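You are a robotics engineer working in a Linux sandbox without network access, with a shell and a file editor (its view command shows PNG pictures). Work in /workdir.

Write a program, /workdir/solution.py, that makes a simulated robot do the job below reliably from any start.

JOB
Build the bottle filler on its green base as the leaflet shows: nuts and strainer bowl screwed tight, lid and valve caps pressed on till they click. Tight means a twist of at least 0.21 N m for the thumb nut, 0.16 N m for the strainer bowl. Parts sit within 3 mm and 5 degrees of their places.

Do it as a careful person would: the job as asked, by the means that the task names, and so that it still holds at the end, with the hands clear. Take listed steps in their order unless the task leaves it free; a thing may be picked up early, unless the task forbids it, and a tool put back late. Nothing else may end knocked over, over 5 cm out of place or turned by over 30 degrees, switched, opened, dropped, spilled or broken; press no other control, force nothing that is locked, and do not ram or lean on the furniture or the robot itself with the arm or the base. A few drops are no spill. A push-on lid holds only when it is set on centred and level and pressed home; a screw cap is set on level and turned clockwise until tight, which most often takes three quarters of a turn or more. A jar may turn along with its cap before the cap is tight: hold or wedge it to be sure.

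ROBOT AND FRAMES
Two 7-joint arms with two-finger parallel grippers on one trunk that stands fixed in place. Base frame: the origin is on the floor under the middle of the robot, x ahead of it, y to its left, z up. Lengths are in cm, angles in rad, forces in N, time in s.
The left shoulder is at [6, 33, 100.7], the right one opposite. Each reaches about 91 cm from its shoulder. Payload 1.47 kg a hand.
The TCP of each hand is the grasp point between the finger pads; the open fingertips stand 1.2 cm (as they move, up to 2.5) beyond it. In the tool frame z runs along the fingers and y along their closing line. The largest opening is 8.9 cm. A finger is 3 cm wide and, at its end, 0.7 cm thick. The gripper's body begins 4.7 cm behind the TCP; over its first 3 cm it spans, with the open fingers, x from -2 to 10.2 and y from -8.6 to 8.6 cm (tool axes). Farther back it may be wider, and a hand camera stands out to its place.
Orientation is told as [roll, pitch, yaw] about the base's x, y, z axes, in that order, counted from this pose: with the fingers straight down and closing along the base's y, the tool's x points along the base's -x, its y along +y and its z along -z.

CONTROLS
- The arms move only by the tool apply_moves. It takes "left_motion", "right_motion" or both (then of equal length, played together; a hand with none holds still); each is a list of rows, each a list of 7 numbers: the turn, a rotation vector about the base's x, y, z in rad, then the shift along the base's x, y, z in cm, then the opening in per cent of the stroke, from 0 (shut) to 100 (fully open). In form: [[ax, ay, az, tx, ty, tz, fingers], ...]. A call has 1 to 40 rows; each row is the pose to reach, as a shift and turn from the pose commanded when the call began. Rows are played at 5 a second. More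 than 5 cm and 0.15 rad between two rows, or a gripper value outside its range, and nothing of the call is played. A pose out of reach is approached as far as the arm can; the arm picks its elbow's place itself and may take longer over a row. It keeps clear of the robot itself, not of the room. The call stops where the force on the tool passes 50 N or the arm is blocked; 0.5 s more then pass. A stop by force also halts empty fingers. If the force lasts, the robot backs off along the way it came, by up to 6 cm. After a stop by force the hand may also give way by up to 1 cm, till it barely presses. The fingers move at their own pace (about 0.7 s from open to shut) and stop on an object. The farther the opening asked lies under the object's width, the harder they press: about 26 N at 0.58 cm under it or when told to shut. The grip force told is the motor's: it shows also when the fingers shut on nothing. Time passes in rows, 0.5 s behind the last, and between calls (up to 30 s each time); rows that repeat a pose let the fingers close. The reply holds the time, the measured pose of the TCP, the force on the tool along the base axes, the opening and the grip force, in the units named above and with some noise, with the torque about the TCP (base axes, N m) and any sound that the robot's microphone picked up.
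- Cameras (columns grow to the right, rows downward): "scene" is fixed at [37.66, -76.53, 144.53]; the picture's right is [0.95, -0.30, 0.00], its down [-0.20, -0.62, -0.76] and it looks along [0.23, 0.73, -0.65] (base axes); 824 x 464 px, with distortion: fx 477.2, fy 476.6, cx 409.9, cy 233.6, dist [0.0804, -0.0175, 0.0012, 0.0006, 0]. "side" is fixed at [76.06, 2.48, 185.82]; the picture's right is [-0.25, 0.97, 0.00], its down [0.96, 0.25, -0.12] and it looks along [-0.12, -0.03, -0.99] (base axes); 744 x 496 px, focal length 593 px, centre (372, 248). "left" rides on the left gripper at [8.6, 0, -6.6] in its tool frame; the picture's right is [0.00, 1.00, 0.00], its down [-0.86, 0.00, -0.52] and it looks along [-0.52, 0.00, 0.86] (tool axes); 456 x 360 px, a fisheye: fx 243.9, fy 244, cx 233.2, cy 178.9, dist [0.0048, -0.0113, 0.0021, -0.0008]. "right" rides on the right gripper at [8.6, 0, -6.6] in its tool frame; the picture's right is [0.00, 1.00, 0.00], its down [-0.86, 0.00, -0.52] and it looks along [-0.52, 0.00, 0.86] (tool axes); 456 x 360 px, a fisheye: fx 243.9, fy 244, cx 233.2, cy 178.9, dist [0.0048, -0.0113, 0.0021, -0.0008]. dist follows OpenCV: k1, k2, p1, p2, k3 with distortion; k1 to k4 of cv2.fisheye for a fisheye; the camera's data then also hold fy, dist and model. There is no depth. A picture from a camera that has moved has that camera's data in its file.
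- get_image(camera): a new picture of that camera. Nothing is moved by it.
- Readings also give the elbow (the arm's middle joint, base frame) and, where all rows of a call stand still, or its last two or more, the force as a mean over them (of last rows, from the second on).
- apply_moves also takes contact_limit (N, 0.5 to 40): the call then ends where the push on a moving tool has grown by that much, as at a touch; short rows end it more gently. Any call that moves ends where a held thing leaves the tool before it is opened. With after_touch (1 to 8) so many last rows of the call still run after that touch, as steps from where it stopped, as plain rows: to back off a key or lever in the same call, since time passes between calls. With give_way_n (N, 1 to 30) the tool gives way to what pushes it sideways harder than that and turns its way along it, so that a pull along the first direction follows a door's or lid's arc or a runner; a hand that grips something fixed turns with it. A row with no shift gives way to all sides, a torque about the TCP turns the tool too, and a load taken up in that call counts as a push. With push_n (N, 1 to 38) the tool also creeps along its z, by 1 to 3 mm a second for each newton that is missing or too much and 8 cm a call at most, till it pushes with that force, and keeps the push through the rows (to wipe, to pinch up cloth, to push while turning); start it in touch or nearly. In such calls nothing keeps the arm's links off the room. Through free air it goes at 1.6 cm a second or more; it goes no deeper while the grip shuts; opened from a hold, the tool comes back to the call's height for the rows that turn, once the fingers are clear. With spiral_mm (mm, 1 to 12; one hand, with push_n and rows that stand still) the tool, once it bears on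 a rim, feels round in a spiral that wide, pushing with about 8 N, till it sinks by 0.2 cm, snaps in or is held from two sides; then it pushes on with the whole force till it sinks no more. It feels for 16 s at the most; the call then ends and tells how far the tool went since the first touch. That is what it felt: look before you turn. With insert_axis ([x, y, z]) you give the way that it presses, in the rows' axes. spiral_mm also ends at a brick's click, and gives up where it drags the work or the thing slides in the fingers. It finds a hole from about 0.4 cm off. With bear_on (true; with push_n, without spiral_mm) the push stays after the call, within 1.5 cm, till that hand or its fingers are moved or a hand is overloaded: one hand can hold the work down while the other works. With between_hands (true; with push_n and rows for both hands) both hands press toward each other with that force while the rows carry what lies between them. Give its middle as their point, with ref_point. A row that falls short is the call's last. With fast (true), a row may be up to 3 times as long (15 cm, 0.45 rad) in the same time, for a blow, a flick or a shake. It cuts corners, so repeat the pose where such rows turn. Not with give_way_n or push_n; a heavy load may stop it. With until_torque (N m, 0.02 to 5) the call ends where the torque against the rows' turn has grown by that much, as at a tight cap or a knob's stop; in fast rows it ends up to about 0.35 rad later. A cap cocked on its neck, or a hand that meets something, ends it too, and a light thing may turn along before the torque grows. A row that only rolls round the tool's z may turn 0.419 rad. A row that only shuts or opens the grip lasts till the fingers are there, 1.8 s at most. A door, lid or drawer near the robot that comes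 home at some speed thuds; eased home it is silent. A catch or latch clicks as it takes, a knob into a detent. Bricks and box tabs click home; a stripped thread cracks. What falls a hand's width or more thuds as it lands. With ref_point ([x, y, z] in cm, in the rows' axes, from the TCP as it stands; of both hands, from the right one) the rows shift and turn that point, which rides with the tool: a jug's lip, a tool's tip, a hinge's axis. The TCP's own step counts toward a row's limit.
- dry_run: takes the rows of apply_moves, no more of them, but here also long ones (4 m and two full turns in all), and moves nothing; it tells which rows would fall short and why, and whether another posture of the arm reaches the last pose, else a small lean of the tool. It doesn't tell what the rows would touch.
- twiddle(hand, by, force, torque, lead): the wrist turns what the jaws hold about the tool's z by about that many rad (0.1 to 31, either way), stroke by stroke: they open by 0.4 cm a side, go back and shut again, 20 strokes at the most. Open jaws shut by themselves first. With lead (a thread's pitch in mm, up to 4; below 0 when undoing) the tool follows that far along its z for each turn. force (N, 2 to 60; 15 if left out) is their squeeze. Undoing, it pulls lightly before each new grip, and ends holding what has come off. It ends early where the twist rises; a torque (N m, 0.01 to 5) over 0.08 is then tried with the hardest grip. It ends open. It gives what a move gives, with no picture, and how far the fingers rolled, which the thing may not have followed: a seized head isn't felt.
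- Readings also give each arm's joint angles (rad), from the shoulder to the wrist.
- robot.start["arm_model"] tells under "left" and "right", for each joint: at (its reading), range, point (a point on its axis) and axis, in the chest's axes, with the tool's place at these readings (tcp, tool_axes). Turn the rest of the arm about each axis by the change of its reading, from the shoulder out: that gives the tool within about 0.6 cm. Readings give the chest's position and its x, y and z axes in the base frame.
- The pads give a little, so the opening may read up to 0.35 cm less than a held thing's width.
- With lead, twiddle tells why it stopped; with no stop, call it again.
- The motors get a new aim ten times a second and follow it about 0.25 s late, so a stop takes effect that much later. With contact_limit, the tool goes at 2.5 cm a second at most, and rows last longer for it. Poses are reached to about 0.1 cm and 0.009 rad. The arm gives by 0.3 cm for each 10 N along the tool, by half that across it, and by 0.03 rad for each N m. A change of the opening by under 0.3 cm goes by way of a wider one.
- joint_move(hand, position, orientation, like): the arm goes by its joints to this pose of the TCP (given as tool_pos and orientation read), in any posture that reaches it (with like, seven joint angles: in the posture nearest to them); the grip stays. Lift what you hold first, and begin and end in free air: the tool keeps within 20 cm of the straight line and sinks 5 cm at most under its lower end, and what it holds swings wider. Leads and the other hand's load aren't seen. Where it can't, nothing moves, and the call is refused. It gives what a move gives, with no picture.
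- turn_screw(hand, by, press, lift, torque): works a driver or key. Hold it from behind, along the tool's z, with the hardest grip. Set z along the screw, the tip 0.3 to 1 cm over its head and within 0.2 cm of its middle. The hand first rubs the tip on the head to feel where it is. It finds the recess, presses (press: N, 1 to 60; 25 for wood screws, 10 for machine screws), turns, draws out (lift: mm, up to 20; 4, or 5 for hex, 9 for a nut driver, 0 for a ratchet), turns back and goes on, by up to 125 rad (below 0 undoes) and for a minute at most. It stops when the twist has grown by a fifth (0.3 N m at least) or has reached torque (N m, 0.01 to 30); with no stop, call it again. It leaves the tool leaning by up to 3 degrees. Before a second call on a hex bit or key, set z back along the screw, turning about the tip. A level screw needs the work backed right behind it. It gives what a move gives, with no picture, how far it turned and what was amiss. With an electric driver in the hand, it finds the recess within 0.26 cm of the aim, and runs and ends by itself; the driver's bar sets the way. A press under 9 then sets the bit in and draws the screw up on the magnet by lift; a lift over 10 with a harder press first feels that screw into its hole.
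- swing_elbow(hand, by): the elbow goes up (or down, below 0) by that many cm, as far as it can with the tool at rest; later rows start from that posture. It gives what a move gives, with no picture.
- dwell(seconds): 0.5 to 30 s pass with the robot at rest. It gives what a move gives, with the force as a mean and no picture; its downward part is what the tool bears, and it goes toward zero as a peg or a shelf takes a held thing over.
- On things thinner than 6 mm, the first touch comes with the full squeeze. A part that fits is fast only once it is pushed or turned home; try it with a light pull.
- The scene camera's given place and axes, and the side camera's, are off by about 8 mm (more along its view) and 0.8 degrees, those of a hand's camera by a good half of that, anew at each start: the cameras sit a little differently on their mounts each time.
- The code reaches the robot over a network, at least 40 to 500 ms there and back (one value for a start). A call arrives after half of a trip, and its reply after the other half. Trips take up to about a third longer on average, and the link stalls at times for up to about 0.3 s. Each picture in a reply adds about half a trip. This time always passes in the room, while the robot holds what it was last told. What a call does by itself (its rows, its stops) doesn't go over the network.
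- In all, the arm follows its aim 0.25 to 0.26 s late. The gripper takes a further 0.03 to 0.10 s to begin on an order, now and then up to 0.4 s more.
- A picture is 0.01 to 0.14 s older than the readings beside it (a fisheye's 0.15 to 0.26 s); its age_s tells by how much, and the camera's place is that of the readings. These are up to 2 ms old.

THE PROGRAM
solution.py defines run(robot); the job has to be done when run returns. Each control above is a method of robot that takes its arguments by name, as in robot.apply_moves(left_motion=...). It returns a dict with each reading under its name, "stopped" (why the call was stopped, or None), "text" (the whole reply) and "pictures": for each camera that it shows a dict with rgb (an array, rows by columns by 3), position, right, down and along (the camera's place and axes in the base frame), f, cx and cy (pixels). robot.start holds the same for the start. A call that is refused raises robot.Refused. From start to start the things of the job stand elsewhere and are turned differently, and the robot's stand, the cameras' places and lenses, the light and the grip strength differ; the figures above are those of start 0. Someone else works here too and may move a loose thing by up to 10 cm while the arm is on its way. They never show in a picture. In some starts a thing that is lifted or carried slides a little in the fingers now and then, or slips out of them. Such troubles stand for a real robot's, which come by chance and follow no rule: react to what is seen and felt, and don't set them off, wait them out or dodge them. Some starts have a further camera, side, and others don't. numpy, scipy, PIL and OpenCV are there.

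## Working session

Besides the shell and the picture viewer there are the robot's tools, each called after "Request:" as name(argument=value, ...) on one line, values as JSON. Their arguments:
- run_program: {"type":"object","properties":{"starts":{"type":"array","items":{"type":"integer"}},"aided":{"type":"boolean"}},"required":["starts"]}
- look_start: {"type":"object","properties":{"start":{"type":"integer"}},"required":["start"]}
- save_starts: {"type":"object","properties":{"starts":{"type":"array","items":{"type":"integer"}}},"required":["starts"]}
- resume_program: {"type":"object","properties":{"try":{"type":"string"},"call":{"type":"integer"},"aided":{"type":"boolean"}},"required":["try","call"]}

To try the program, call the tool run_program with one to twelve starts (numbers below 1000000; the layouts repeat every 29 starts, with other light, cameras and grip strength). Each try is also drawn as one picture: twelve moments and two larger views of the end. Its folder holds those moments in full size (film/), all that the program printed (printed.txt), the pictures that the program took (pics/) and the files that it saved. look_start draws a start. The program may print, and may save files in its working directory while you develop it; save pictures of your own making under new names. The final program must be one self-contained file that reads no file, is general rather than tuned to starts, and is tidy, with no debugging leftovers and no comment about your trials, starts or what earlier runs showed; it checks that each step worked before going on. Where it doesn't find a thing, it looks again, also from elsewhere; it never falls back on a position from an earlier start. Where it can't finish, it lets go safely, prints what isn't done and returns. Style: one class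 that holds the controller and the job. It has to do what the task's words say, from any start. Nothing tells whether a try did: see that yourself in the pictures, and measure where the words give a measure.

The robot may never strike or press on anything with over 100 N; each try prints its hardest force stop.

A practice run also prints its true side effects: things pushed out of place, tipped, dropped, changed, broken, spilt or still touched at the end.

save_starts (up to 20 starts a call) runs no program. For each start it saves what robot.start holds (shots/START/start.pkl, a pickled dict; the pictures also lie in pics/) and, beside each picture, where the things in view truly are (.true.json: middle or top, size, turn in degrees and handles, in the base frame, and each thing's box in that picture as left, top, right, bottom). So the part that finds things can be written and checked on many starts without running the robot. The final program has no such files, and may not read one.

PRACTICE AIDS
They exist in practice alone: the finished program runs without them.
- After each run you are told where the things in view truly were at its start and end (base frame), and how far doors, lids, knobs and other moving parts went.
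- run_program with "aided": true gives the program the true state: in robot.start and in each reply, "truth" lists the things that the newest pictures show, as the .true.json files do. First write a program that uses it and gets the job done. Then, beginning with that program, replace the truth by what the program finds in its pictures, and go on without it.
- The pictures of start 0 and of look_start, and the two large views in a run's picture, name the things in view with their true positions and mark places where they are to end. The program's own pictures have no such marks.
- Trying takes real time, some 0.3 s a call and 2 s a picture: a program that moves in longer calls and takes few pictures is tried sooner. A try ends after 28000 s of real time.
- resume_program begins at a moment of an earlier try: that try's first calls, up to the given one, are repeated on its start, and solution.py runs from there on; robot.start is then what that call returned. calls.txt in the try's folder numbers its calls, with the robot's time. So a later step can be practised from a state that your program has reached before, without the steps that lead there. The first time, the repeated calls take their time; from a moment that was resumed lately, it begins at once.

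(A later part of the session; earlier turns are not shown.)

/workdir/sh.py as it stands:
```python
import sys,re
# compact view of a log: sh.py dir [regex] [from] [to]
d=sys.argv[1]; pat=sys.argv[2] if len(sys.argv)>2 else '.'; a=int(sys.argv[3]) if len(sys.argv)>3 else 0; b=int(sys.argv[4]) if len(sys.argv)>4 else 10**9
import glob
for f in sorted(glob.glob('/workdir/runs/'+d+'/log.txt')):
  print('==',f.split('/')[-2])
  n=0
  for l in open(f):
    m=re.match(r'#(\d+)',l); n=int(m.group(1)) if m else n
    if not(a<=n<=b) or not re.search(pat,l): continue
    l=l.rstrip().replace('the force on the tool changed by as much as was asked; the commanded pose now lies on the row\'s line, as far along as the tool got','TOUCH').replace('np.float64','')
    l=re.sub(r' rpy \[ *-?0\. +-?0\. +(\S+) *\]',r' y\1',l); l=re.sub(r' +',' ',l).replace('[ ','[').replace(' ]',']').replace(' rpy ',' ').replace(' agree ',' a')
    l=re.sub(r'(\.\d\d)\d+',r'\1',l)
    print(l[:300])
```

```bash
cd /workdir; ls runs/017_start17 runs/017_start17/film | head -70 | tr '\n' ' '; for s in 16 17 18; do python3 sh.py 017_start$s 'calibration|placed' | cut -c1-220; done
```

```text
runs/017_start17: calls.txt film film.png log.txt pics printed.txt solution.py state_0051.pkl state_0071.pkl state_0075.pkl state_0096.pkl state_0100.pkl state_0119.pkl state_0123.pkl state_0142.pkl state_0146.pkl state_0165.pkl state_0169.pkl state_0188.pkl state_0214.pkl state_0218.pkl state_0240.pkl state_0244.pkl state_0263.pkl state_0267.pkl state_0289.pkl state_0293.pkl state_0320.pkl state_0333.pkl state_0354.pkl state_0367.pkl state_0386.pkl state_0413.pkl state_0424.pkl state_0446.pkl state_0450.pkl state_0470.pkl state_0476.pkl state_0496.pkl state_0500.pkl state_0520.pkl state_0524.pkl state_0544.pkl state_0548.pkl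 state_0567.pkl state_0573.pkl state_0592.pkl state_0598.pkl state_0617.pkl state_0623.pkl truth.pkl  runs/017_start17/film: 00_0s.png 01_41s.png 02_76s.png 03_137s.png 04_197s.png 05_280s.png 06_351s.png 07_512s.png 08_840s.png 09_1080s.png 10_1273s.png 11_1419s.png == 017_start16
#51 92s calibration [69.54 1.05 73.97 -0.01 -0.17 0.27 -0.32 -0.01 0. -0. 0.1 -0.33 -0.28 -0.02 -0. 0. -0. -0.02 0.01] 0.31
#75 151s placed drip pan [69.58 -2.44 74.97] y-0. {T[0.02 0.04 0.03] y0 t0} [[69.61 -2.41 74.97] y0.2 a0.99 n 170] [[69.61 -2.42 74.99] [-0.1 -0.3 0.2] a0.98 n 170] [69.54 -2.45 74.97] y-0.
#118 223s placed bottle nest [69.67 -2.47 75.37] y-0. {T[0.03 0.07 0.03] y0 t0} [[69.7 -2.44 75.37] y-0.2 a0.91 n 184] [[69.7 -2.42 75.31] [0.2 -0.2 -0.2] a0.90 n 184] [69.59 -2.43 75.37] y-0.
#141 268s placed bottle [69.76 -8.03 75.77] y-0. {T[0.04 0.03 0.03] y-14 t0} [[69.85 -7.99 75.77] y-0. a0.82 n 113] [[69.81 -8.04 75.96] [-0.1 1.1 -0.] a0.82 n 114] [69.68 -7.96 75.77] y-0.
#164 310s placed bottle [69.69 -2.52 75.77] y-0. {T[0.01 0.02 0.03] y-69 t0} [[69.77 -2.5 75.77] y-0. a0.82 n 111] [[69.8 -2.56 76.03] [0.3 0.5 -0.] a0.87 n 114] [69.69 -2.46 75.77] y-0.
#187 350s placed bottle [69.71 3.02 75.77] y-0. {T[-0.01 -0.02 0.03] y-30 t0} [[69.79 3.03 75.77] y-0. a0.79 n 112] [[69.83 2.97 76.07] [0.3 0.1 -0.] a0.83 n 112] [69.69 3.04 75.77] y-0.
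#210 387s placed thumb nut [65.49 25.51 73.97] y0. {T[0.01 -0.01 -0.02] y29 t0} [[65.55 25.51 73.97] y0. a0.86 n 84] [[65.58 25.52 74.17] [-0.7 0.5 -0.] a0.90 n 84] [65.5 25.5 73.97] y0.
#236 436s placed thumb nut [65.52 -39.56 73.97] y0. {T[-0.02 0.06 -0.02] y19 t0} [[65.62 -39.54 73.97] y0. a0.84 n 83] [[65.64 -39.53 74.06] [-0.2 0.7 -0.] a0.88 n 83] [65.5 -39.5 73.97] y0.
#262 495s placed column [69.56 14.54 74.97] y-0. {T[-0.06 0.06 0.03] y270 t0} [[69.51 14.56 74.97] y0.2 a0.80 n 113] [[69.51 14.63 74.64] [0.3 -0.1 0.3] a0.84 n 114] [69.55 14.55 74.97] y-0.
#287 553s placed column [69.82 -12.55 74.97] y-0. {T[-0.32 0.15 0.03] y0 t0} [[69.5 -12.43 74.97] y0.2 a0.78 n 122] [[69.69 -12.41 74.51] [-0. -1.8 0.4] a0.91 n 122] [69.54 -12.45 74.97] y-0.
#314 610s placed manifold [69.27 0.83 87.97] y0.3 {T[0.23 0.17 0.03] y0 t0} [[69.51 0.95 87.97] y0. a0.77 n 206] [[69.52 0.95 88.09] [0.4 -0.4 0.] a0.84 n 206] [69.6 1.03 87.97] y0.3
#346 826s placed thumb nut [69.52 14.55 90.52] y-0. {T[-0.02 -0.05 0.03] y-2 t0} [[69.54 14.53 90.52] y-0. a0.65 n 94] [[69.52 14.53 90.43] [-0. -2.1 -0.] a0.79 n 94] [69.54 14.55 90.52] y-0.
#380 1044s placed thumb nut [69.61 -12.5 90.52] y-0. {T[-0.11 -0. 0.03] y11 t0} [[69.49 -12.46 90.52] y-0. a0.67 n 94] [[69.49 -12.46 90.47] [0.1 -2.2 -0.] a0.84 n 94] [69.66 -12.49 90.52] y-0.
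#403 1080s placed strainer bowl [56.52 -12.05 73.97] y0. [[56.58 -12.08 73.97] y0. a0.67 n 219] [[56.66 -12.11 73.95] [-0.8 -1.5 0.] a0.78 n 220] [56.5 -12. 73.97] y0.
#437 1236s placed strainer bowl [69.57 8.75 90.52] y0.3 [[69.59 8.8 90.52] y0.3 a0.68 n 213] [[69.77 8.8 90.64] [-0. -1.7 0.3] a0.74 n 216] [69.35 8.49 90.52] y0.3
#462 1282s placed strainer [69.56 8.86 92.22] y0.3 {T[-0.06 -0.06 0.28] y54 t0} [[69.56 8.86 92.22] y0.3 a0.00 n 0] [[69.56 8.86 92.22] y0.3 a0.00 n 0] [69.58 8.77 93.62] y0.3
#490 1336s placed lid [69.75 8.82 95.42] y0.3 [[69.61 8.79 95.42] y0.3 a0.69 n 167] [[69.65 8.82 95.66] [-0.8 0.7 0.3] a0.78 n 166] [69.58 8.77 95.42] y0.3
#514 1389s placed spout [69.46 2.95 84.52] y0.3 {T[-0.06 -0.05 0.08] y1 t0} [[69.49 3.01 84.52] y0.3 a0.76 n 85] [[69.45 2.93 84.34] [-0.2 0.1 0.3] a0.85 n 62] [69.38 2.89 84.52] y0.3
#538 1436s placed spout [69.47 -2.53 84.52] y0.3 {T[-0.07 -0.07 0.08] y-10 t0} [[69.52 -2.53 84.52] y0.3 a0.88 n 85] [[69.54 -2.52 84.65] [-0.3 0.1 0.3] a0.86 n 85] [69.4 -2.61 84.52] y0.3
#562 1483s placed spout [69.57 -7.83 84.52] y0.3 {T[-0.07 -0.27 0.08] y0 t0} [[69.54 -7.99 84.52] y0.3 a0.82 n 85] [[69.62 -8.05 84.45] [-0.1 -0.8 0.3] a0.81 n 85] [69.43 -8.11 84.52] y0.3
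#587 1544s placed valve cap [69.7 3.02 91.92] y0.3 {T[-0.2 -0.02 0.08] y91 t0} [[69.65 3.09 91.92] y0.3 a0.88 n 72] [[69.65 3.06 91.82] [0.5 -0.4 0.3] a0.86 n 72] [69.48 2.98 91.92] y0.3
#612 1601s placed valve cap [69.77 -2.45 91.92] y0.3 {T[-0.27 5.45 0.08] y91 t0} [[69.7 -2.41 91.92] y0.3 a0.72 n 79] [[69.74 -2.36 92.06] [-0.4 0.2 0.3] a0.70 n 80] [69.5 -2.53 91.92] y0.3
#638 1656s placed valve cap [69.74 -8.04 91.92] y0.3 {T[-0.14 0.04 0.08] y81 t0} [[69.7 -7.97 91.92] y0.3 a0.86 n 81] [[69.69 -7.98 91.88] [0.3 -0.2 0.3] a0.86 n 80] [69.55 -7.91 91.92] y0.3
== 017_start17
#51 80s calibration [69.57 1.05 73.98 -0.03 0.02 -0.03 0.24 -0.01 0. 0. -0.03 -0.09 0.44 -0.01 0.01 -0.01 -0.02 -0.03 0.03] 0.27
#75 131s placed drip pan [69.55 -2.43 74.98] y-0. {T[0.05 -0.17 0.02] y0 t0} [[69.64 -2.44 74.98] y0.1 a0.94 n 170] [[69.64 -2.46 75.03] [0. 0.3 0.1] a0.99 n 170] [69.57 -2.45 74.98] y-0.
#100 169s placed bottle nest [69.64 -2.48 75.38] y-0. {T[0.06 -0.02 0.02] y180 t0} [[69.74 -2.5 75.38] y-0.2 a0.91 n 184] [[69.75 -2.51 75.38] [-0.3 -0.2 -0.1] a0.90 n 184] [69.6 -2.44 75.38] y-0.
#123 206s placed bottle [69.67 -7.98 75.78] y-0. {T[0.13 -0.02 0.02] y-52 t0} [[69.83 -7.99 75.78] y-0. a0.79 n 112] [[69.86 -8.03 76.] [-0. 0.4 -0.] a0.83 n 112] [69.69 -7.99 75.78] y-0.
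#146 240s placed bottle [69.7 -2.52 75.78] y-0. {T[0.1 -0.08 0.02] y-19 t0} [[69.83 -2.55 75.78] y-0. a0.81 n 111] [[69.87 -2.61 76.03] [0.4 0.3 -0.] a0.86 n 113] [69.69 -2.49 75.78] y-0.
#169 272s placed bottle [69.73 2.98 75.78] y-0. {T[0.07 -0.08 0.02] y-39 t0} [[69.84 2.98 75.78] y-0. a0.79 n 113] [[69.88 2.9 76.1] [0.3 -0. -0.] a0.80 n 114] [69.7 3.01 75.78] y-0.
#192 303s placed thumb nut [65.5 25.48 73.98] y0. {T[0.2 0.02 -0.03] y17 t0} [[65.74 25.51 73.98] y0. a0.76 n 83] [[65.78 25.5 74.08] [-0.4 -0.1 0.] a0.81 n 83] [65.5 25.5 73.98] y0.
#218 345s placed thumb nut [65.53 -52.06 73.98] y0. {T[0.07 0.06 -0.03] y-1 t0} [[65.65 -52.04 73.98] y0. a0.79 n 82] [[65.68 -52.04 74.04] [-0.3 -0.4 0.] a0.83 n 82] [65.5 -52. 73.98] y0.
#244 394s placed column [69.61 14.57 74.98] y-0. {T[-0.11 -0.07 0.02] y-90 t0} [[69.61 14.54 74.98] y-0. a0.80 n 113] [[69.73 14.42 74.79] [-0.5 -0.6 -0.1] a0.87 n 114] [69.57 14.55 74.98] y-0.
#267 426s placed column [69.43 -12.48 74.98] y-0. {T[0.07 -0.02 0.02] y0 t0} [[69.47 -12.49 74.98] y0.1 a0.75 n 109] [[69.7 -12.35 74.59] [0.6 -1.6 0.1] a0.85 n 109] [69.56 -12.45 74.98] y-0.
#293 466s placed manifold [69.55 1.02 87.98] y-0.3 {T[0.05 -0.12 0.02] y0 t0} [[69.64 0.94 87.98] y-0.2 a0.79 n 218] [[69.65 0.93 88.14] [1.1 -0.3 -0.2] a0.85 n 217] [69.53 1.04 87.98] y-0.3
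#333 698s placed thumb nut [69.45 14.55 90.53] y-0. {T[0.05 -0.05 0.02] y-16 t0} [[69.52 14.53 90.53] y-0. a0.67 n 94] [[69.57 14.53 90.55] [0. -2.6 -0.] a0.82 n 94] [69.61 14.56 90.53] y-0.
#367 906s placed thumb nut [69.51 -12.48 90.53] y-0. {T[-0.01 0.08 0.02] y-22 t0} [[69.53 -12.42 90.53] y-0. a0.63 n 94] [[69.5 -12.42 90.47] [0.1 -2.2 -0.] a0.76 n 94] [69.45 -12.48 90.53] y-0.
#390 937s placed strainer bowl [56.56 -11.99 73.98] y0. [[56.65 -12.08 73.98] y0. a0.72 n 216] [[56.76 -12.08 74.03] [0.1 -1. -0.] a0.76 n 216] [56.5 -12. 73.98] y0.
#424 1073s placed strainer bowl [69.56 8.91 90.53] y-0.3 [[69.64 8.79 90.53] y-0.3 a0.69 n 215] [[69.74 8.78 90.64] [-0.1 -0.5 -0.3] a0.75 n 214] [69.64 8.58 90.53] y-0.3
#450 1112s placed strainer [69.54 8.89 92.23] y-0.3 {T[0.06 -0.09 0.27] y19 t0} [[69.54 8.89 92.23] y-0.3 a0.00 n 0] [[69.54 8.89 92.23] y-0.3 a0.00 n 0] [69.6 8.85 93.63] y-0.3
#476 1152s placed lid [69.82 8.84 95.43] y-0.3 [[69.81 8.79 95.43] y-0.3 a0.74 n 166] [[69.84 8.82 95.67] [-0.1 0.8 -0.3] a0.81 n 166] [69.6 8.85 95.43] y-0.3
#500 1197s placed spout [69.64 3.03 84.53] y-0.3 {T[-0.04 -0.03 0.07] y0 t0} [[69.72 3.02 84.53] y-0.3 a0.89 n 84] [[69.74 2.96 84.51] [-0.4 -0.2 -0.3] a0.89 n 84] [69.6 2.98 84.53] y-0.3
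#524 1239s placed spout [69.63 -2.46 84.53] y-0.3 {T[-0.03 -0.04 0.07] y-11 t0} [[69.7 -2.49 84.53] y-0.3 a0.86 n 84] [[69.76 -2.46 84.67] [-0.2 -0.2 -0.3] a0.88 n 84] [69.57 -2.52 84.53] y-0.3
#548 1280s placed spout [69.51 -8.06 84.53] y-0.3 {T[-0.01 -0.04 0.07] y39 t0} [[69.63 -8.03 84.53] y-0.3 a0.87 n 85] [[69.66 -8.09 84.59] [-0.7 -0.1 -0.3] a0.87 n 85] [69.54 -8.02 84.53] y-0.3
#573 1328s placed valve cap [69.87 3.07 91.93] y-0.3 {T[-0.17 -0.07 0.07] y75 t0} [[69.85 3.07 91.93] y-0.3 a0.76 n 72] [[69.84 2.98 91.75] [0.1 -0. -0.3] a0.79 n 72] [69.68 3.02 91.93] y-0.3
#598 1371s placed valve cap [69.87 -2.43 91.93] y-0.3 {T[-0.17 -0.07 0.07] y11 t0} [[69.82 -2.43 91.93] y-0.3 a0.77 n 79] [[69.83 -2.41 91.97] [0.1 0.2 -0.3] a0.73 n 77] [69.66 -2.48 91.93] y-0.3
#623 1415s placed valve cap [69.88 -8.03 91.93] y-0.3 {T[-0.18 5.53 0.07] y11 t0} [[69.81 -8.05 91.93] y-0.3 a0.79 n 80] [[69.81 -8.1 91.87] [-0.3 -0.2 -0.3] a0.76 n 79] [69.57 -8.04 91.93] y-0.3
== 017_start18
#51 86s calibration [69.51 1.01 74.03 0.02 -0.08 0.1 -1.12 -0.01 -0.01 0.01 -0.25 -0.23 0.01 -0.01 0. 0.01 -0.05 -0.01 0.05] 0.31
#75 141s placed drip pan [69.53 -2.48 75.03] y0. {T[0.07 -0.12 -0.03] y0 t0} [[69.58 -2.56 75.03] y0. a0.98 n 170] [[69.59 -2.57 75.12] [-0.4 -0.3 -0.] a0.98 n 170] [69.51 -2.49 75.03] y0.
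#100 178s placed bottle nest [69.32 -2.65 75.43] y0. {T[0.08 0.05 -0.03] y0 t0} [[69.43 -2.74 75.43] y-0.3 a0.83 n 184] [[69.47 -2.72 75.37] [0.4 -0.7 -0.3] a0.83 n 184] [69.55 -2.52 75.43] y0.
#123 219s placed bottle [69.54 -8.38 75.83] y0. {T[-0.04 0.18 -0.03] y-15 t0} [[69.53 -8.27 75.83] y0. a0.75 n 113] [[69.59 -8.31 76.08] [0.1 0.2 0.] a0.84 n 113] [69.38 -8.19 75.83] y0.
#146 257s placed bottle [69.51 -2.77 75.83] y0. {T[-0.01 0.07 -0.03] y-54 t0} [[69.5 -2.73 75.83] y0. a0.65 n 113] [[69.57 -2.81 76.17] [0.4 0.5 0.] a0.80 n 113] [69.38 -2.69 75.83] y0.
#169 295s placed bottle [69.44 2.84 75.83] y0. {T[0.06 -0.04 -0.03] y-67 t0} [[69.46 2.83 75.83] y0. a0.68 n 113] [[69.51 2.74 76.11] [0.2 0.3 0.] a0.84 n 115] [69.37 2.81 75.83] y0.
#192 328s placed thumb nut [65.61 25.44 74.03] y0. {T[0.09 0.06 -0.08] y-14 t0} [[65.66 25.41 74.03] y0. a0.88 n 83] [[65.69 25.42 74.06] [0.3 -0.8 -0.] a0.86 n 83] [65.5 25.5 74.03] y0.
#218 375s placed thumb nut [65.58 -52.01 74.03] y0. {T[-0.08 0.01 -0.08] y-18 t0} [[65.58 -52.04 74.03] y0. a0.87 n 83] [[65.59 -52.03 74.21] [-0.7 0.7 -0.] a0.90 n 83] [65.5 -52. 74.03] y0.
#244 428s placed column [69.58 14.55 75.03] y0. {T[-0.08 -0.05 -0.03] y270 t0} [[69.57 14.48 75.03] y0.1 a0.92 n 114] [[69.41 14.52 75.02] [0.1 0.8 0.2] a0.93 n 113] [69.51 14.51 75.03] y0.
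#269 481s placed column [69.37 -12.49 75.03] y0. {T[0.13 -0.01 -0.03] y0 t0} [[69.44 -12.47 75.03] y0.1 a0.85 n 110] [[69.61 -12.4 74.77] [0.3 -1.2 0.2] a0.93 n 109] [69.52 -12.49 75.03] y0.
#296 527s placed manifold [69.68 1.06 88.03] y-0.4 {T[-0.08 -0.06 -0.03] y0 t0} [[69.59 1.02 88.03] y0.1 a0.74 n 153] [[69.6 0.9 88.16] [0.3 -0.3 0.1] a0.78 n 153] [69.49 1.02 88.03] y-0.4
#343 768s placed thumb nut [69.54 14.53 90.58] y0. {T[-0.04 -0.03 -0.03] y-42 t0} [[69.48 14.5 90.58] y0. a0.70 n 94] [[69.51 14.5 90.57] [-0. -2.2 0.] a0.84 n 94] [69.58 14.52 90.58] y0.
#377 981s placed thumb nut [69.36 -12.53 90.58] y0. {T[0.14 0.03 -0.03] y-45 t0} [[69.47 -12.5 90.58] y0. a0.68 n 94] [[69.51 -12.5 90.59] [-0.1 -2.4 0.] a0.83 n 94] [69.41 -12.48 90.58] y0.
#400 1014s placed strainer bowl [56.51 -11.98 74.03] y0. [[56.46 -12.02 74.03] y0. a0.75 n 218] [[56.59 -12.06 74.1] [-0.5 -1.6 0.] a0.85 n 218] [56.5 -12. 74.03] y0.
#434 1164s placed strainer bowl [69.5 8.87 90.58] y-0.4 [[69.38 8.73 90.58] y-0.4 a0.61 n 215] [[69.65 8.73 90.59] [0.1 -2.4 -0.4] a0.81 n 216] [69.68 8.64 90.58] y-0.4
#459 1206s placed strainer [69.46 8.84 92.28] y-0.4 {T[0.04 -0.14 0.22] y39 t0} [[69.46 8.84 92.28] y-0.4 a0.00 n 0] [[69.46 8.84 92.28] y-0.4 a0.00 n 0] [69.44 8.8 93.68] y-0.4
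#485 1253s placed lid [69.45 8.68 95.48] y-0.4 [[69.47 8.77 95.48] y-0.4 a0.71 n 168] [[69.55 8.8 95.73] [-1.2 -0.2 -0.4] a0.82 n 168] [69.44 8.8 95.48] y-0.4
#509 1306s placed spout [69.75 3.08 84.58] y-0.4 {T[-0.15 -0.08 0.02] y0 t0} [[69.72 3.01 84.58] y-0.4 a0.82 n 84] [[69.71 2.99 84.59] [-0.1 0.1 -0.4] a0.82 n 84] [69.65 3.04 84.58] y-0.4
#533 1351s placed spout [69.72 -2.43 84.58] y-0.4 {T[-0.12 -0.07 0.02] y-10 t0} [[69.66 -2.48 84.58] y-0.4 a0.87 n 84] [[69.67 -2.54 84.55] [-0.4 -0.2 -0.4] a0.83 n 84] [69.61 -2.46 84.58] y-0.4
#557 1393s placed spout [69.67 -7.9 84.58] y-0.4 {T[-0.07 -0.1 0.02] y-1 t0} [[69.64 -8.02 84.58] y-0.4 a0.80 n 84] [[69.63 -8.03 84.49] [0.3 -0.1 -0.4] a0.80 n 85] [69.58 -7.96 84.58] y-0.4
#582 1450s placed valve cap [69.83 2.96 91.98] y-0.4 {T[-0.23 0.04 0.02] y63 t0} [[69.62 3.02 91.98] y-0.4 a0.75 n 73] [[69.6 3.04 91.98] [0.6 0.6 -0.4] a0.82 n 72] [69.74 3.04 91.98] y-0.4
#607 1496s placed valve cap [69.85 -2.56 91.98] y-0.4 {T[-0.25 5.56 0.02] y63 t0} [[69.7 -2.42 91.98] y-0.4 a0.80 n 75] [[69.71 -2.37 92.07] [0.3 0.1 -0.4] a0.81 n 75] [69.69 -2.45 91.98] y-0.4
#632 1541s placed valve cap [69.78 -8.14 91.98] y-0.4 {T[-0.18 0.14 0.02] y16 t0} [[69.67 -8.03 91.98] y-0.4 a0.76 n 80] [[69.65 -8.03 91.91] [0.7 -0. -0.4] a0.80 n 80] [69.66 -7.96 91.98] y-0.4
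```

```bash
cd /workdir; python3 sh.py 017_start17 'plan|pick|gripped|down|placed' 52 220 | cut -c1-200; python3 sh.py 017_start16 . 75 118 | cut -c1-200
```

```text
== 017_start17
#55 106s pick left drip pan [54.91 31.37 73.98] y0.9 {T[-0.11 -0.07 0.02] y1 t0}
#60 112s gripped 5.60 drip pan [55.06 31.37 73.98] [0. -0.1 0.8] {T[-0.16 -0.07 0.02] y1 t0} [[55. 31.35 73.95] [-0.5 -0.1 0.8] a0.77 n 150]
#70 127s down drip pan [69.55 -2.43 74.98] [-0.1 0. 0.1] {T[0.05 -0.17 1.32] y0 t0} [-0.07 -0. 0.16 -0.01 0.02 0.] [0.0, -0.3, -0.8]
#75 131s placed drip pan [69.55 -2.43 74.98] y-0. {T[0.05 -0.17 0.02] y0 t0} [[69.64 -2.44 74.98] y0.1 a0.94 n 170] [[69.64 -2.46 75.03] [0. 0.3 0.1] a0.99 n 170] [69.57 -2.45 74.98] y-0.
#75 131s plan left bottle nest [65.53 34.65 73.98] y-2.2 {T[-0.13 -0.05 0.02] y-2 t0} [65.52 34.44 78.28] ytr [267.8 15. 0.] [69.6 -2.23 79.68] ytr [90. 15. 0.] 10.15
#79 140s pick left bottle nest [65.49 34.65 73.98] y-2.2 {T[-0.09 -0.05 0.02] y-2 t0}
#84 146s gripped 4.80 bottle nest [65.61 34.64 73.98] [-0. -0.1 -2.2] {T[-0.01 -0.04 0.02] y-2 t0} [[65.65 34.67 73.98] [-0. -0.1 -2.2] a0.94 n 164]
#95 165s down bottle nest [69.64 -2.48 75.39] [-0.1 0. -180.] {T[0.06 -0.02 2.21] y180 t0} [0.13 -0. 0.04 0.04 -0.04 0.01] [-0.2, 1.1, 0.4]
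#100 169s placed bottle nest [69.64 -2.48 75.38] y-0. {T[0.06 -0.02 0.02] y180 t0} [[69.74 -2.5 75.38] y-0.2 a0.91 n 184] [[69.75 -2.51 75.38] [-0.3 -0.2 -0.1] a0.90 n 184] [69.6 -2.44 75.38] y-0.
#100 169s plan left bottle [74.16 36.87 73.98] y0. {T[-0.16 -0.07 0.02] y-21 t0} [73.92 36.91 79.75] ytr [170. 15. 0.] [69.5 -7.83 81.55] ytr [140. 15. 0.] 8.41
#103 178s pick left bottle [74.12 36.86 73.98] y0. {T[-0.12 -0.06 0.02] y-21 t0}
#108 185s gripped 2.93 bottle [74.15 37.04 73.98] y0.1 {T[-0.05 -0.04 0.02] y-21 t0} [[74.12 37.02 73.95] [-0. -0.2 0.1] a0.80 n 106]
#118 201s down bottle [69.67 -7.98 75.78] [-0.1 -0.2 -30.3] {T[0.04 -0.04 3.22] y-51 t0} [-0.21 -0.07 -0.31 -0.02 0.01 -0.01] [-0.2, 0.0, 0.7]
#123 206s placed bottle [69.67 -7.98 75.78] y-0. {T[0.13 -0.02 0.02] y-52 t0} [[69.83 -7.99 75.78] y-0. a0.79 n 112] [[69.86 -8.03 76.] [-0. 0.4 -0.] a0.83 n 112] [69.69 -7.99 75.78] y-0.
#123 206s plan left bottle [74.29 23.81 73.98] y0. {T[-0.09 -0.01 0.02] y21 t0} [74.13 23.86 79.67] ytr [160. 10. 0.] [69.61 -2.34 81.47] ytr [120. 10. 0.] 7.67
#126 213s pick left bottle [74.27 23.83 73.98] y0. {T[-0.07 -0.03 0.02] y21 t0}
#131 220s gripped 2.98 bottle [74.31 23.92 73.98] y-0.2 {T[-0.11 -0.12 0.02] y20 t0} [[74.25 23.9 73.93] y-0.2 a0.83 n 108]
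#141 236s down bottle [69.7 -2.52 75.76] [0.1 0.2 -39.8] {T[0.09 -0.07 3.24] y-19 t0} [0.2 0.12 0.24 0. -0.03 -0.02] [-0.6, -0.9, 0.3]
#146 240s placed bottle [69.7 -2.52 75.78] y-0. {T[0.1 -0.08 0.02] y-19 t0} [[69.83 -2.55 75.78] y-0. a0.81 n 111] [[69.87 -2.61 76.03] [0.4 0.3 -0.] a0.86 n 113] [69.69 -2.49 75.78] y-0.
#146 240s plan left bottle [81.6 21.28 73.98] y0. {T[-0.1 0.02 0.02] y21 t0} [81.35 21.32 79.75] ytr [170. 15. 0.] [69.61 3.25 81.55] ytr [110. 15. 0.] 8.51
#149 246s pick left bottle [81.58 21.27 73.98] y0. {T[-0.08 0.03 0.02] y21 t0}
#154 253s gripped 2.96 bottle [81.6 21.36 73.98] y0.3 {T[-0.1 -0.06 0.02] y22 t0} [[81.58 21.33 73.91] [-0.1 -0.3 0.3] a0.79 n 107]
#164 268s down bottle [69.73 2.98 75.79] y-59.9 {T[0.07 0.02 3.21] y-39 t0} [-0.01 -0. 0.15 0.04 -0.03 0.] [-0.5, -0.9, 0.4]
#169 272s placed bottle [69.73 2.98 75.78] y-0. {T[0.07 -0.08 0.02] y-39 t0} [[69.84 2.98 75.78] y-0. a0.79 n 113] [[69.88 2.9 76.1] [0.3 -0. -0.] a0.80 n 114] [69.7 3.01 75.78] y-0.
#169 272s plan left thumb nut [81.18 14.37 73.98] y0. {T[-0.08 -0.07 -0.03] y17 t0} [80.84 14.37 77.11] ytr [180. 20. 0.] [65.16 25.5 77.11] ytr [180. 20. 0.] 11.97
#172 281s pick left thumb nut [81.14 14.32 73.98] y0. {T[-0.04 -0.02 -0.03] y17 t0}
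#177 287s gripped 2.98 thumb nut [81.14 14.45 73.98] [0.3 -0. 0.1] {T[-0.04 -0.04 0.07] y17 t0} [[81.14 14.43 73.91] [0.3 1.6 0.1] a0.78 n 59]
#187 299s down thumb nut [65.5 25.48 73.95] [0.2 -0. 0.] {T[0.1 0.02 0.9] y17 t0} [0.16 -0.01 0.03 -0. -0.02 -0.03] [-0.3, 0.4, 0.7]
#192 303s placed thumb nut [65.5 25.48 73.98] y0. {T[0.2 0.02 -0.03] y17 t0} [[65.74 25.51 73.98] y0. a0.76 n 83] [[65.78 25.5 74.08] [-0.4 -0.1 0.] a0.81 n 83] [65.5 25.5 73.98] y0.
#192 303s plan right thumb nut [80.64 -0.4 73.98] y0. {T[-0.14 0. -0.03] y0 t0} [80.31 -0.68 77.15] ytr [220. 25. 0.] [65.17 -52.28 77.15] ytr [220. 25. 0.] 16.45
#197 315s pick right thumb nut [80.66 -0.46 73.98] y0. {T[-0.16 0.06 -0.03] y0 t0}
#202 321s gripped 3.05 thumb nut [80.72 -0.53 73.98] [0.1 0. -0.1] {T[-0.12 0.03 0.07] y0 t1} [[80.73 -0.54 74.01] [-0.7 0.9 -0.1] a0.80 n 61]
#213 341s down thumb nut [65.53 -52.06 73.97] [-0. 0.1 -0.1] {T[-0.04 0.06 0.88] y-1 t1} [-0.04 0.13 -0.06 0.03 -0.06 -0.02] [-0.4, -0.7, -0.6]
#218 345s placed thumb nut [65.53 -52.06 73.98] y0. {T[0.07 0.06 -0.03] y-1 t0} [[65.65 -52.04 73.98] y0. a0.79 n 82] [[65.68 -52.04 74.04] [-0.3 -0.4 0.] a0.83 n 82] [65.5 -52. 73.98] y0.
#218 345s plan right column [73.09 -27.58 74.58] y0. {T[-0.09 -0.12 0.02] y0 t0} [73.09 -28.35 88.08] ytr [270. 35. 0.] [68.8 14.55 88.48] ytr [180. 35. 0.] 10.58
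== 017_start16
#75 151s placed drip pan [69.58 -2.44 74.97] y-0. {T[0.02 0.04 0.03] y0 t0} [[69.61 -2.41 74.97] y0.2 a0.99 n 170] [[69.61 -2.42 74.99] [-0.1 -0.3 0.2] a0.98 n 170] [69.54 -2.45 74.97] y-0.
#75 151s plan left bottle nest [65.17 33.54 73.97] y4.2 {T[-0.07 -0.04 0.03] y4 t0} [65.16 33.75 78.27] ytr [94.2 15. 0.] [69.59 -2.22 79.67] ytr [90. 15. 0.] 9.53
#78 158s confirm bottle nest [65.17 33.54 73.97] y4.2 {T[-0.07 -0.04 0.03] y4 t0} [[65.15 33.46 73.97] y4. a0.91 n 184] 1.00
#78 158s pick left bottle nest [65.15 33.46 73.97] y4. {T[-0.05 0.04 0.03] y4 t0}
#83 165s gripped 4.79 bottle nest [65.28 33.47 73.97] [0. 0.1 4.1] {T[-0.09 0.03 0.03] y4 t0} [[65.23 33.46 73.96] [-0.4 0.1 4.1] a0.87 n 147]
The bottle nest slipped out of the fingers.
#84 167s slipped bottle nest [65.14 33.49 75.34] y4.1 {T[0.06 0.01 -1.34] y4 t0}
#95 183s confirm bottle nest [65.15 33.46 73.97] y4. {T[-0.05 0.14 0.03] y4 t0} [[65.15 33.64 73.97] y3.6 a0.97 n 588] 1.00
#95 183s found bottle nest [65.15 33.64 73.97] y3.6 {T[-0.05 -0.04 0.03] y4 t0}
#95 183s plan left bottle nest [65.15 33.64 73.97] y3.6 {T[-0.05 -0.04 0.03] y4 t0} [65.14 33.84 78.27] ytr [93.6 15. -0.] [69.59 -2.22 79.67] ytr [90. 15. 0.] 10.14
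#98 191s confirm bottle nest [65.15 33.64 73.97] y3.6 {T[-0.05 -0.04 0.03] y4 t0} [[65.14 33.56 73.97] y3.6 a0.90 n 184] 0.99
#98 191s pick left bottle nest [65.14 33.56 73.97] y3.6 {T[-0.04 0.04 0.03] y4 t0}
#103 198s gripped 4.79 bottle nest [65.25 33.56 73.97] [0. -0.2 3.5] {T[-0.15 0.04 0.03] y4 t0} [[65.19 33.55 73.96] [-0.5 -0.2 3.5] a0.85 n 145]
#105 200s held bottle nest [65.12 33.55 75.41] [-0.1 -0.2 3.6] {T[-0.02 0.05 0.09] y4 t0} 4.79 [-0. -0.06 0. -0.01 0. 0.] 0.99
#108 207s held bottle nest [69.58 -2.44 81.34] [-0.1 -0.1 0.1] {T[0.03 0.04 0.16] y0 t0} 4.79 [-0. 0. 0. -0. -0. -0.] 0.93
#111 212s held bottle nest [69.67 -2.45 77.5] [-0.1 -0.2 0.2] {T[0.03 0.05 0.1] y0 t0} 4.79 [-0. 0.12 -0. 0.01 0. -0.01] 0.93
#113 > stopped in row 14 (left hand): TOUCH
#113 217s down bottle nest [69.67 -2.47 75.28] [0. -0.1 -0.1] {T[0.03 0.07 2.32] y0 t0} [0.04 -0.11 -0.06 0.08 -0.04 -0.09] [-1.1, -0.2, 0.1]
#114 217s held bottle nest [69.67 -2.47 75.28] [0. -0.1 -0.1] {T[0.03 0.07 0.12] y0 t0} 4.79 [-0. -0.03 0. -0.01 -0.01 0.01] 0.87
#118 223s placed bottle nest [69.67 -2.47 75.37] y-0. {T[0.03 0.07 0.03] y0 t0} [[69.7 -2.44 75.37] y-0.2 a0.91 n 184] [[69.7 -2.42 75.31] [0.2 -0.2 -0.2] a0.90 n 184] [69.59 -2.43 75.37] y-0.
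#118 223s plan left bottle [78.16 39.97 73.97] y0. {T[-0.06 -0.07 0.03] y16 t0} [77.92 40.02 79.74] ytr [170. 15. 0.] [69.49 -7.79 81.54] ytr [140. 15. 0.] 8.37
```

```bash
cd /workdir; cat dev.py ev.py f1.py; python3 sh.py 017_start21 . | head -20
```

```text
import glob,time,sys,json,pickle
import geo
exec(''.join(open(f).read() for f in sorted(glob.glob('/workdir/src/[a-z]_*.py'))))
np.set_printoptions(suppress=True,precision=2,linewidth=200)
def mk(s=0):
    return BottleFiller(Record(start=geo.start(s),Refused=RuntimeError))
def V(j,run,n,opening=8.9):
    f=glob.glob(f'/workdir/runs/{run:03d}_*/pics/{n:03d}_*.png')[0]
    return j.make_view('left' if 'left' in f else 'right',geo.load(f),opening)
def overlay(j,v,things,s=2,crop=None,gain=1.4,label=''):
    im=cv2.resize(np.clip(v.lens['rgb'][:,:,::-1]*float(gain),0,255).astype(np.uint8),None,fx=s,fy=s,interpolation=cv2.INTER_CUBIC)
    for t in things:
        e=j.visible_edges(v,t,t.pose)
        for u in j.project(v,place(t.pose,e[:,:3])): cv2.circle(im,tuple(np.round(((u+.5)*s-.5)*16).astype(int).tolist()),13,(0,255,0) if t.kind.colour in('red','orange') else (255,0,255),-1,cv2.LINE_AA,4)
    if crop:
        u=((j.project(v,place(things[0].pose,things[0].kind.solids[0,:3]))+.5)*s)
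        im=cv2.getRectSubPix(im,(crop,crop),(float(u[0]),float(u[1])))
    cv2.putText(im,label,(3,12),0,.45,(0,255,255),1)
    return im
def sheet(ims,out='v/a.png',cols=2):
    ims=list(ims)
    while len(ims)%cols: ims.append(ims[0]*0)
    cv2.imwrite(out,np.vstack([np.hstack(ims[i:i+cols]) for i in range(0,len(ims),cols)]))
import io
def rundir(run,s=None): return sorted(glob.glob(f'/workdir/runs/{run:03d}_'+('*' if s is None else f'start{s}')))[0]
def state(d,call=None):
    fs=sorted(glob.glob(d+'/state_*.pkl'))
    f=[f for f in fs if call is None or int(f[-8:-4])<=call]
    f=f[-1] if f else fs[0]
    j=restore(Record(start=None,Refused=RuntimeError),open(f,'rb').read())
    for t in j.things:
        t.kind=KINDS[t.kind.name]
    if not hasattr(j,'arm_error'): j.arm_error={h:np.zeros(3) for h in HANDS}
    import os
    c='/tmp/cal_%s.pkl'%d.rstrip('/').split('/')[-1]
    if os.path.exists(c): j.mount_error,j.arm_error,j.base.pose,j.bench=pickle.load(open(c,'rb'))
    return j
def picfile(d,call):
    calls=[int(l.split()[0]) for l in open(d+'/calls.txt') if 'get_image' in l]
    fs=[f for f in sorted(glob.glob(d+'/pics/*.png')) if '/000_' not in f]
    return fs[calls.index(call)-(len(calls)-len(fs))]
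def P(j,d,call,opening=8.9):
    f=picfile(d,call)
    return j.make_view('left' if 'left' in f else 'right',geo.load(f),opening)
"""samples (picture, thing, true pose) from aided runs"""
from dev import *
import re,os
from multiprocessing import Pool
def truths(d):
    out={}
    with open(d+'/truth.pkl','rb') as f:
        while True:
            try: n,t=pickle.load(f); out[n]=t
            except EOFError: return out
def tpose(t,k):
    return frame((t['centre'][0],t['centre'][1],t['foot_top_z'][0]),(0,0,t['yaw']+90))
def events(d):
    ev=[]; kind=None
    for l in open(d+'/log.txt'):
        m=re.match(r'#(\d+) \d+s (plan|pick|gripped|held|placed|down|felt) ',l)
        if not m: continue
        if m.group(2)=='plan': kind=[k for k in KINDS if l.split(' ',4)[4].startswith(k+' [')][0]; first=True; continue
        what=m.group(2)
        if what=='held': what='hover' if first else 'held'; first=False
        ev.append((int(m.group(1)),what,kind))
    return ev
def scene(d,call,T,j=None):
    """controller with all things at their true poses"""
    j=j or state(d,max(call,51))
    keep=[t for t in j.things if t.kind in (BASE,LEAFLET,RACK)]
    j.things=keep; j.held=None
    for t in T[call]:
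        k=KINDS.get(NAMES.get(t['name'],t['name']))
        if k: x=new_thing(k,tpose(t,k)); x.tilt=t['tilt']; j.things.append(x)
    return j
def target(j,v,k):
    at=place(j.tool(v),(0,0,3))
    c=j.all_of(k)
    return min(c,key=lambda t:np.linalg.norm(t.pose[:2,3]-at[:2])) if c else None
def uv(j,v,dv):
    a=np.radians(tool_angles(j.tool(v))[0]); u=-np.array([np.cos(a),np.sin(a)]); return np.array([dv[:2]@u,dv[:2]@(-u[1],u[0])])
SUP={'drip pan':'base','bottle nest':'drip pan','bottle':'bottle nest','column':'base','manifold':'column','spout':'manifold','valve cap':'spout'}
def one(d):
    T=truths(d); out=[]; j=None
    for call,what,kn in events(d):
        if what not in('pick','gripped','placed','hover') or call not in T: continue
        k=KINDS[kn]; j=scene(d,call,T,j); v=P(j,d,call,k.width+(SPREAD if what in('pick','placed') else 0))
        t=target(j,v,k)
        if t is None or t.tilt>1: continue
        todo=[(what,t,t.pose)]
        if what=='hover' and kn in SUP:
            s=target(j,v,KINDS[SUP[kn]]); todo.append(('support of '+kn,s,frame((69.5,1,74)) if s.kind is BASE else s.pose))
        for w,t,tp in todo:
            if what=='hover' and w=='hover': continue
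            r=j.fit([v],t,np.array([.15,.15,0,0,0,.015*(t.kind.turns is not None)]))
            at=place(inverse(tp),place(j.tool(v),(0,0,0)))*(0,1,0) if w.startswith('sup') else np.zeros(3)
            out.append((t.kind.name,w,d.split('/')[-1],call,*uv(j,v,place(r.pose,at)-place(tp,at)),r.agree))
    return out
if __name__=='__main__':
    ds=[d for a in sys.argv[1:] for d in sorted(glob.glob('/workdir/runs/'+a)) if os.path.exists(d+'/state_0051.pkl')]
    with Pool(2) as p: R=sum(p.map(one,ds),[])
    pickle.dump(R,open('/tmp/ev.pkl','wb'))
    for key in sorted({r[:2] for r in R}):
        a=np.array([r[4:] for r in R if r[:2]==key])
        print('%-12s %-24s n %2d mean %s sd %s max %s agree min %.2f'%(*key,len(a),a[:,:2].mean(0),a[:,:2].std(0),np.abs(a[:,:2]).max(0),a[:,2].min()))
"""finder test on the survey pictures of runs"""
from ev import *
def stat(s):
    out={}
    for f in glob.glob(f'/workdir/shots/{s%29}/pics/*.true.json'):
        for t in json.load(open(f))['things']: out[(NAMES.get(t['name'],t['name']),*t['centre'][:2])]=t['yaw']+90
    return out
def one(d):
    import os
    s=int(d.split('start')[1]); j=mk(s%29); t=time.time()
    st=geo.load(d+'/pics/000_left.png')
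    fs=[f for f in sorted(glob.glob(d+'/pics/*.png')) if '/000_' not in f][:15]
    vs=[j.make_view('left' if 'left' in f else 'right',geo.load(f),8.9) for f in fs[:7]]
    msg=d.split('/')[-1]+':'
    if not (j.find(vs,BASE,1) and j.find(vs,RACK,1)): return msg+' NO BASE/RACK'
    j.base=j.things[0]; j.fill_rack()
    c='/tmp/cal2_%s.pkl'%d.split('/')[-1]
    if not os.path.exists(c):
        if len(fs)==15: j.calibrate(vs+[j.make_view('left' if 'left' in f else 'right',geo.load(f),8.9) for f in fs[7:]])
        pickle.dump((j.mount_error,j.arm_error,j.base.pose,j.bench),open(c,'wb'))
    j.mount_error,j.arm_error,j.base.pose,j.bench=pickle.load(open(c,'rb'))
    j.things=[j.base]; T=stat(s); sc={}
    def note(*a):
        if a[0]=='candidate': sc[a[3].pose.tobytes()]=(a[2],a[3].agree); 
        if a[0]=='candidate' and a[1] in os.environ.get('K','').split(','): print(a[1],round(a[2],2),_show(a[3]))
    j.note=note
    for k,n in [(LEAFLET,1),(RACK,1)]+LOOSE:
        if not j.find(vs,k,n): msg+=' MISSING '+k.name
        if k is RACK: j.fill_rack()
    for x in j.things[1:]:
        e=[(np.hypot(x.pose[0,3]-k[1],x.pose[1,3]-k[2]),y) for k,y in T.items() if k[0]==x.kind.name]
        q=sc.get(x.pose.tobytes())
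        if x.kind is LEAFLET: msg+=f' L{x.pose[:2,3].round(0)} {yaw_of(x.pose):.0f} s{q[0]:.2f},{q[1]:.2f}'; continue
        if x.kind in (COLUMN,SPOUT) or (x.kind in (LID,CAP,BOWL,RACK) and sum(q)>1.5): continue
        if e and min(e)[0]<0.35 and sum(q)>1.35 and (x.kind.turns is None or abs(yaw_of(x.pose)-min(e)[1])<1.5): continue
        msg+=f' | {x.kind.name} {x.pose[:2,3]} {yaw_of(x.pose):.0f} s{q[0]:.2f},{q[1]:.2f}'+(f' e{min(e)[0]:.2f}' if e else '')
    cv2.imwrite(f'/tmp/ov_{d.split("/")[-1]}.png',np.vstack([np.hstack([overlay(j,vs[i],j.things,s=1) for i in r]) for r in ((1,2,3),(4,5,6))]))
    return msg+f' t{time.time()-t:.0f}'
import dev; _show=dev._show
if __name__=='__main__':
    with Pool(2) as p:
        for m in p.imap(one,[d for a in sys.argv[1:] for d in sorted(glob.glob('/workdir/runs/'+a))]): print(m)
== 017_start21
#51 82s calibration [69.45 0.98 73.98 -0.02 0.12 -0.07 -0.31 -0.01 -0. 0. 0.38 -0.18 0.49 -0.01 -0. -0.01 0.01 0.04 0.06] 0.29
Trace Traceback (most recent call last):
 File "solution.py", line 1445, in run
 exec(code, {**globals(), "j": j})
 ~~~~^^^^^^^^^^^^^^^^^^^^^^^^^^^^^
 File "<string>", line 1, in <module>
 File "solution.py", line 1359, in work
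 self.build()
 ~~~~~~~~~~^^
 File "solution.py", line 1352, in build
 step()
 ~~~~^^
 File "solution.py", line 910, in survey
 self.search(views, LOOSE)
 ~~~~~~~~~~~^^^^^^^^^^^^^^
 File "solution.py", line 881, in search
 raise RuntimeError("can't find the " + ", ".join(lacking))
RuntimeError: can't find the manifold
cpu 35.84 sim 202.8 calls 125
```

```bash
cd /workdir; export OMP_NUM_THREADS=1 OPENBLAS_NUM_THREADS=1; K=manifold python3 f1.py 017_start21; cat w2.py; cp /tmp/ov_017_start21.png v/a.png
```

```text
#0 0s calibration [69.45  0.98 73.98 -0.02  0.12 -0.07 -0.31 -0.01 -0.    0.    0.38 -0.18  0.49 -0.01 -0.   -0.01  0.01  0.04  0.06] 0.29
manifold 0.91 [[58.32 10.68 73.98] rpy [0.  0.  5.4] agree 0.66 n 721]
manifold 0.91 [[58.31 11.   73.98] rpy [   0.     0.  -174.6] agree 0.50 n 731]
manifold 0.77 [[59.37 -0.37 73.98] rpy [0.  0.  5.3] agree 0.68 n 689]
manifold 0.77 [[59.33  0.04 73.98] rpy [   0.     0.  -174.7] agree 0.49 n 695]
017_start21: MISSING manifold L[86. 26.] 6 s1.00,0.89 t20
from dev import *
COL={'red':(0,0,255),'orange':(0,140,255),'brass':(0,220,220),'brown':(30,70,120),'green':(0,200,0),'blue':(255,0,0),'pale':(255,220,120),'dark':(120,0,120),'white':(255,255,255)}
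def masks(v):
    im=np.full(v.lit.shape+(3,),60,np.uint8)
    for k,c in COL.items(): im[v.colours[k]&v.lit]=c
    return np.vstack([v.lens['rgb'][:,:,::-1],im])
if __name__=='__main__':
    ims=[]
    for a in sys.argv[1:]:
        d,i=a.split(':'); j=mk(0)
        f=[f for f in sorted(glob.glob('runs/'+d+'/pics/*.png')) if '/000_' not in f][int(i)]
        ims.append(masks(j.make_view('left' if 'left' in f else 'right',geo.load(f),8.9)))
    sheet(ims,cols=len(ims))
```

View /workdir/v/a.png

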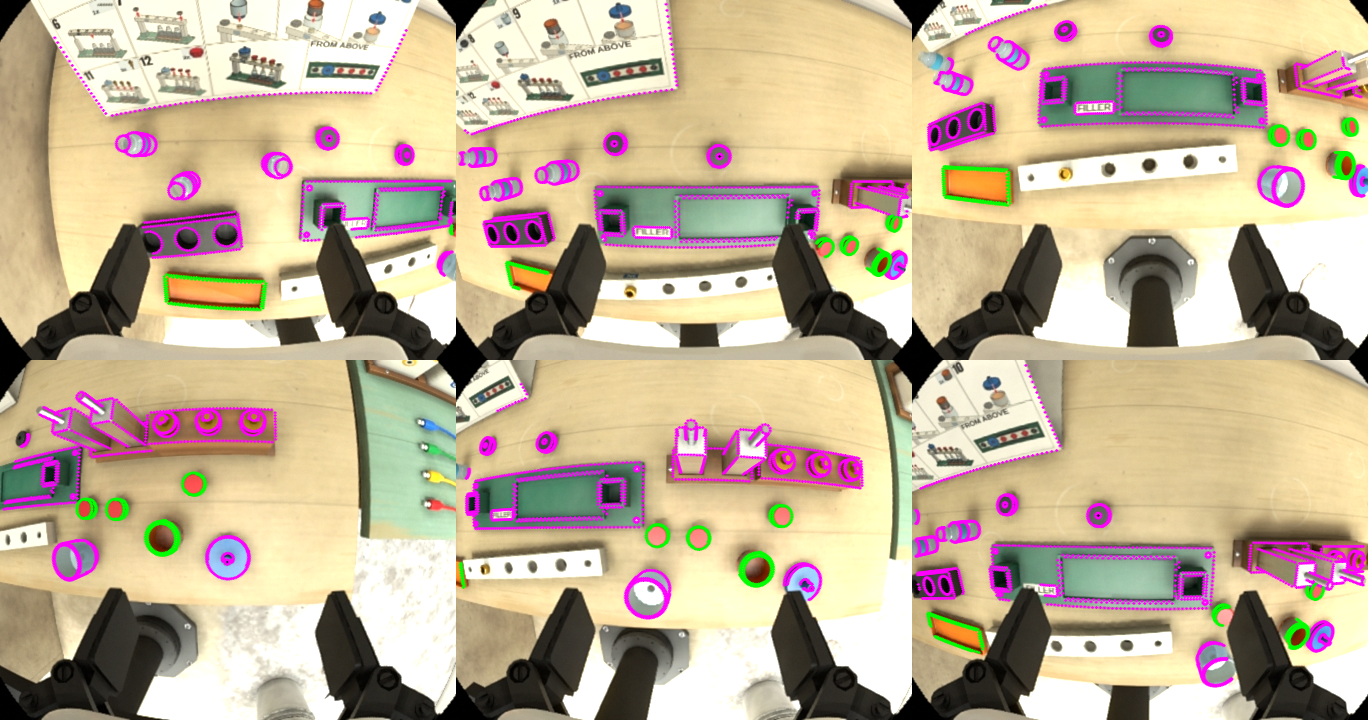

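```bash
cd /workdir; export OMP_NUM_THREADS=1 OPENBLAS_NUM_THREADS=1; python3 w2.py 017_start21:2 017_start21:3 017_start21:6
```

```text
(no output)
```

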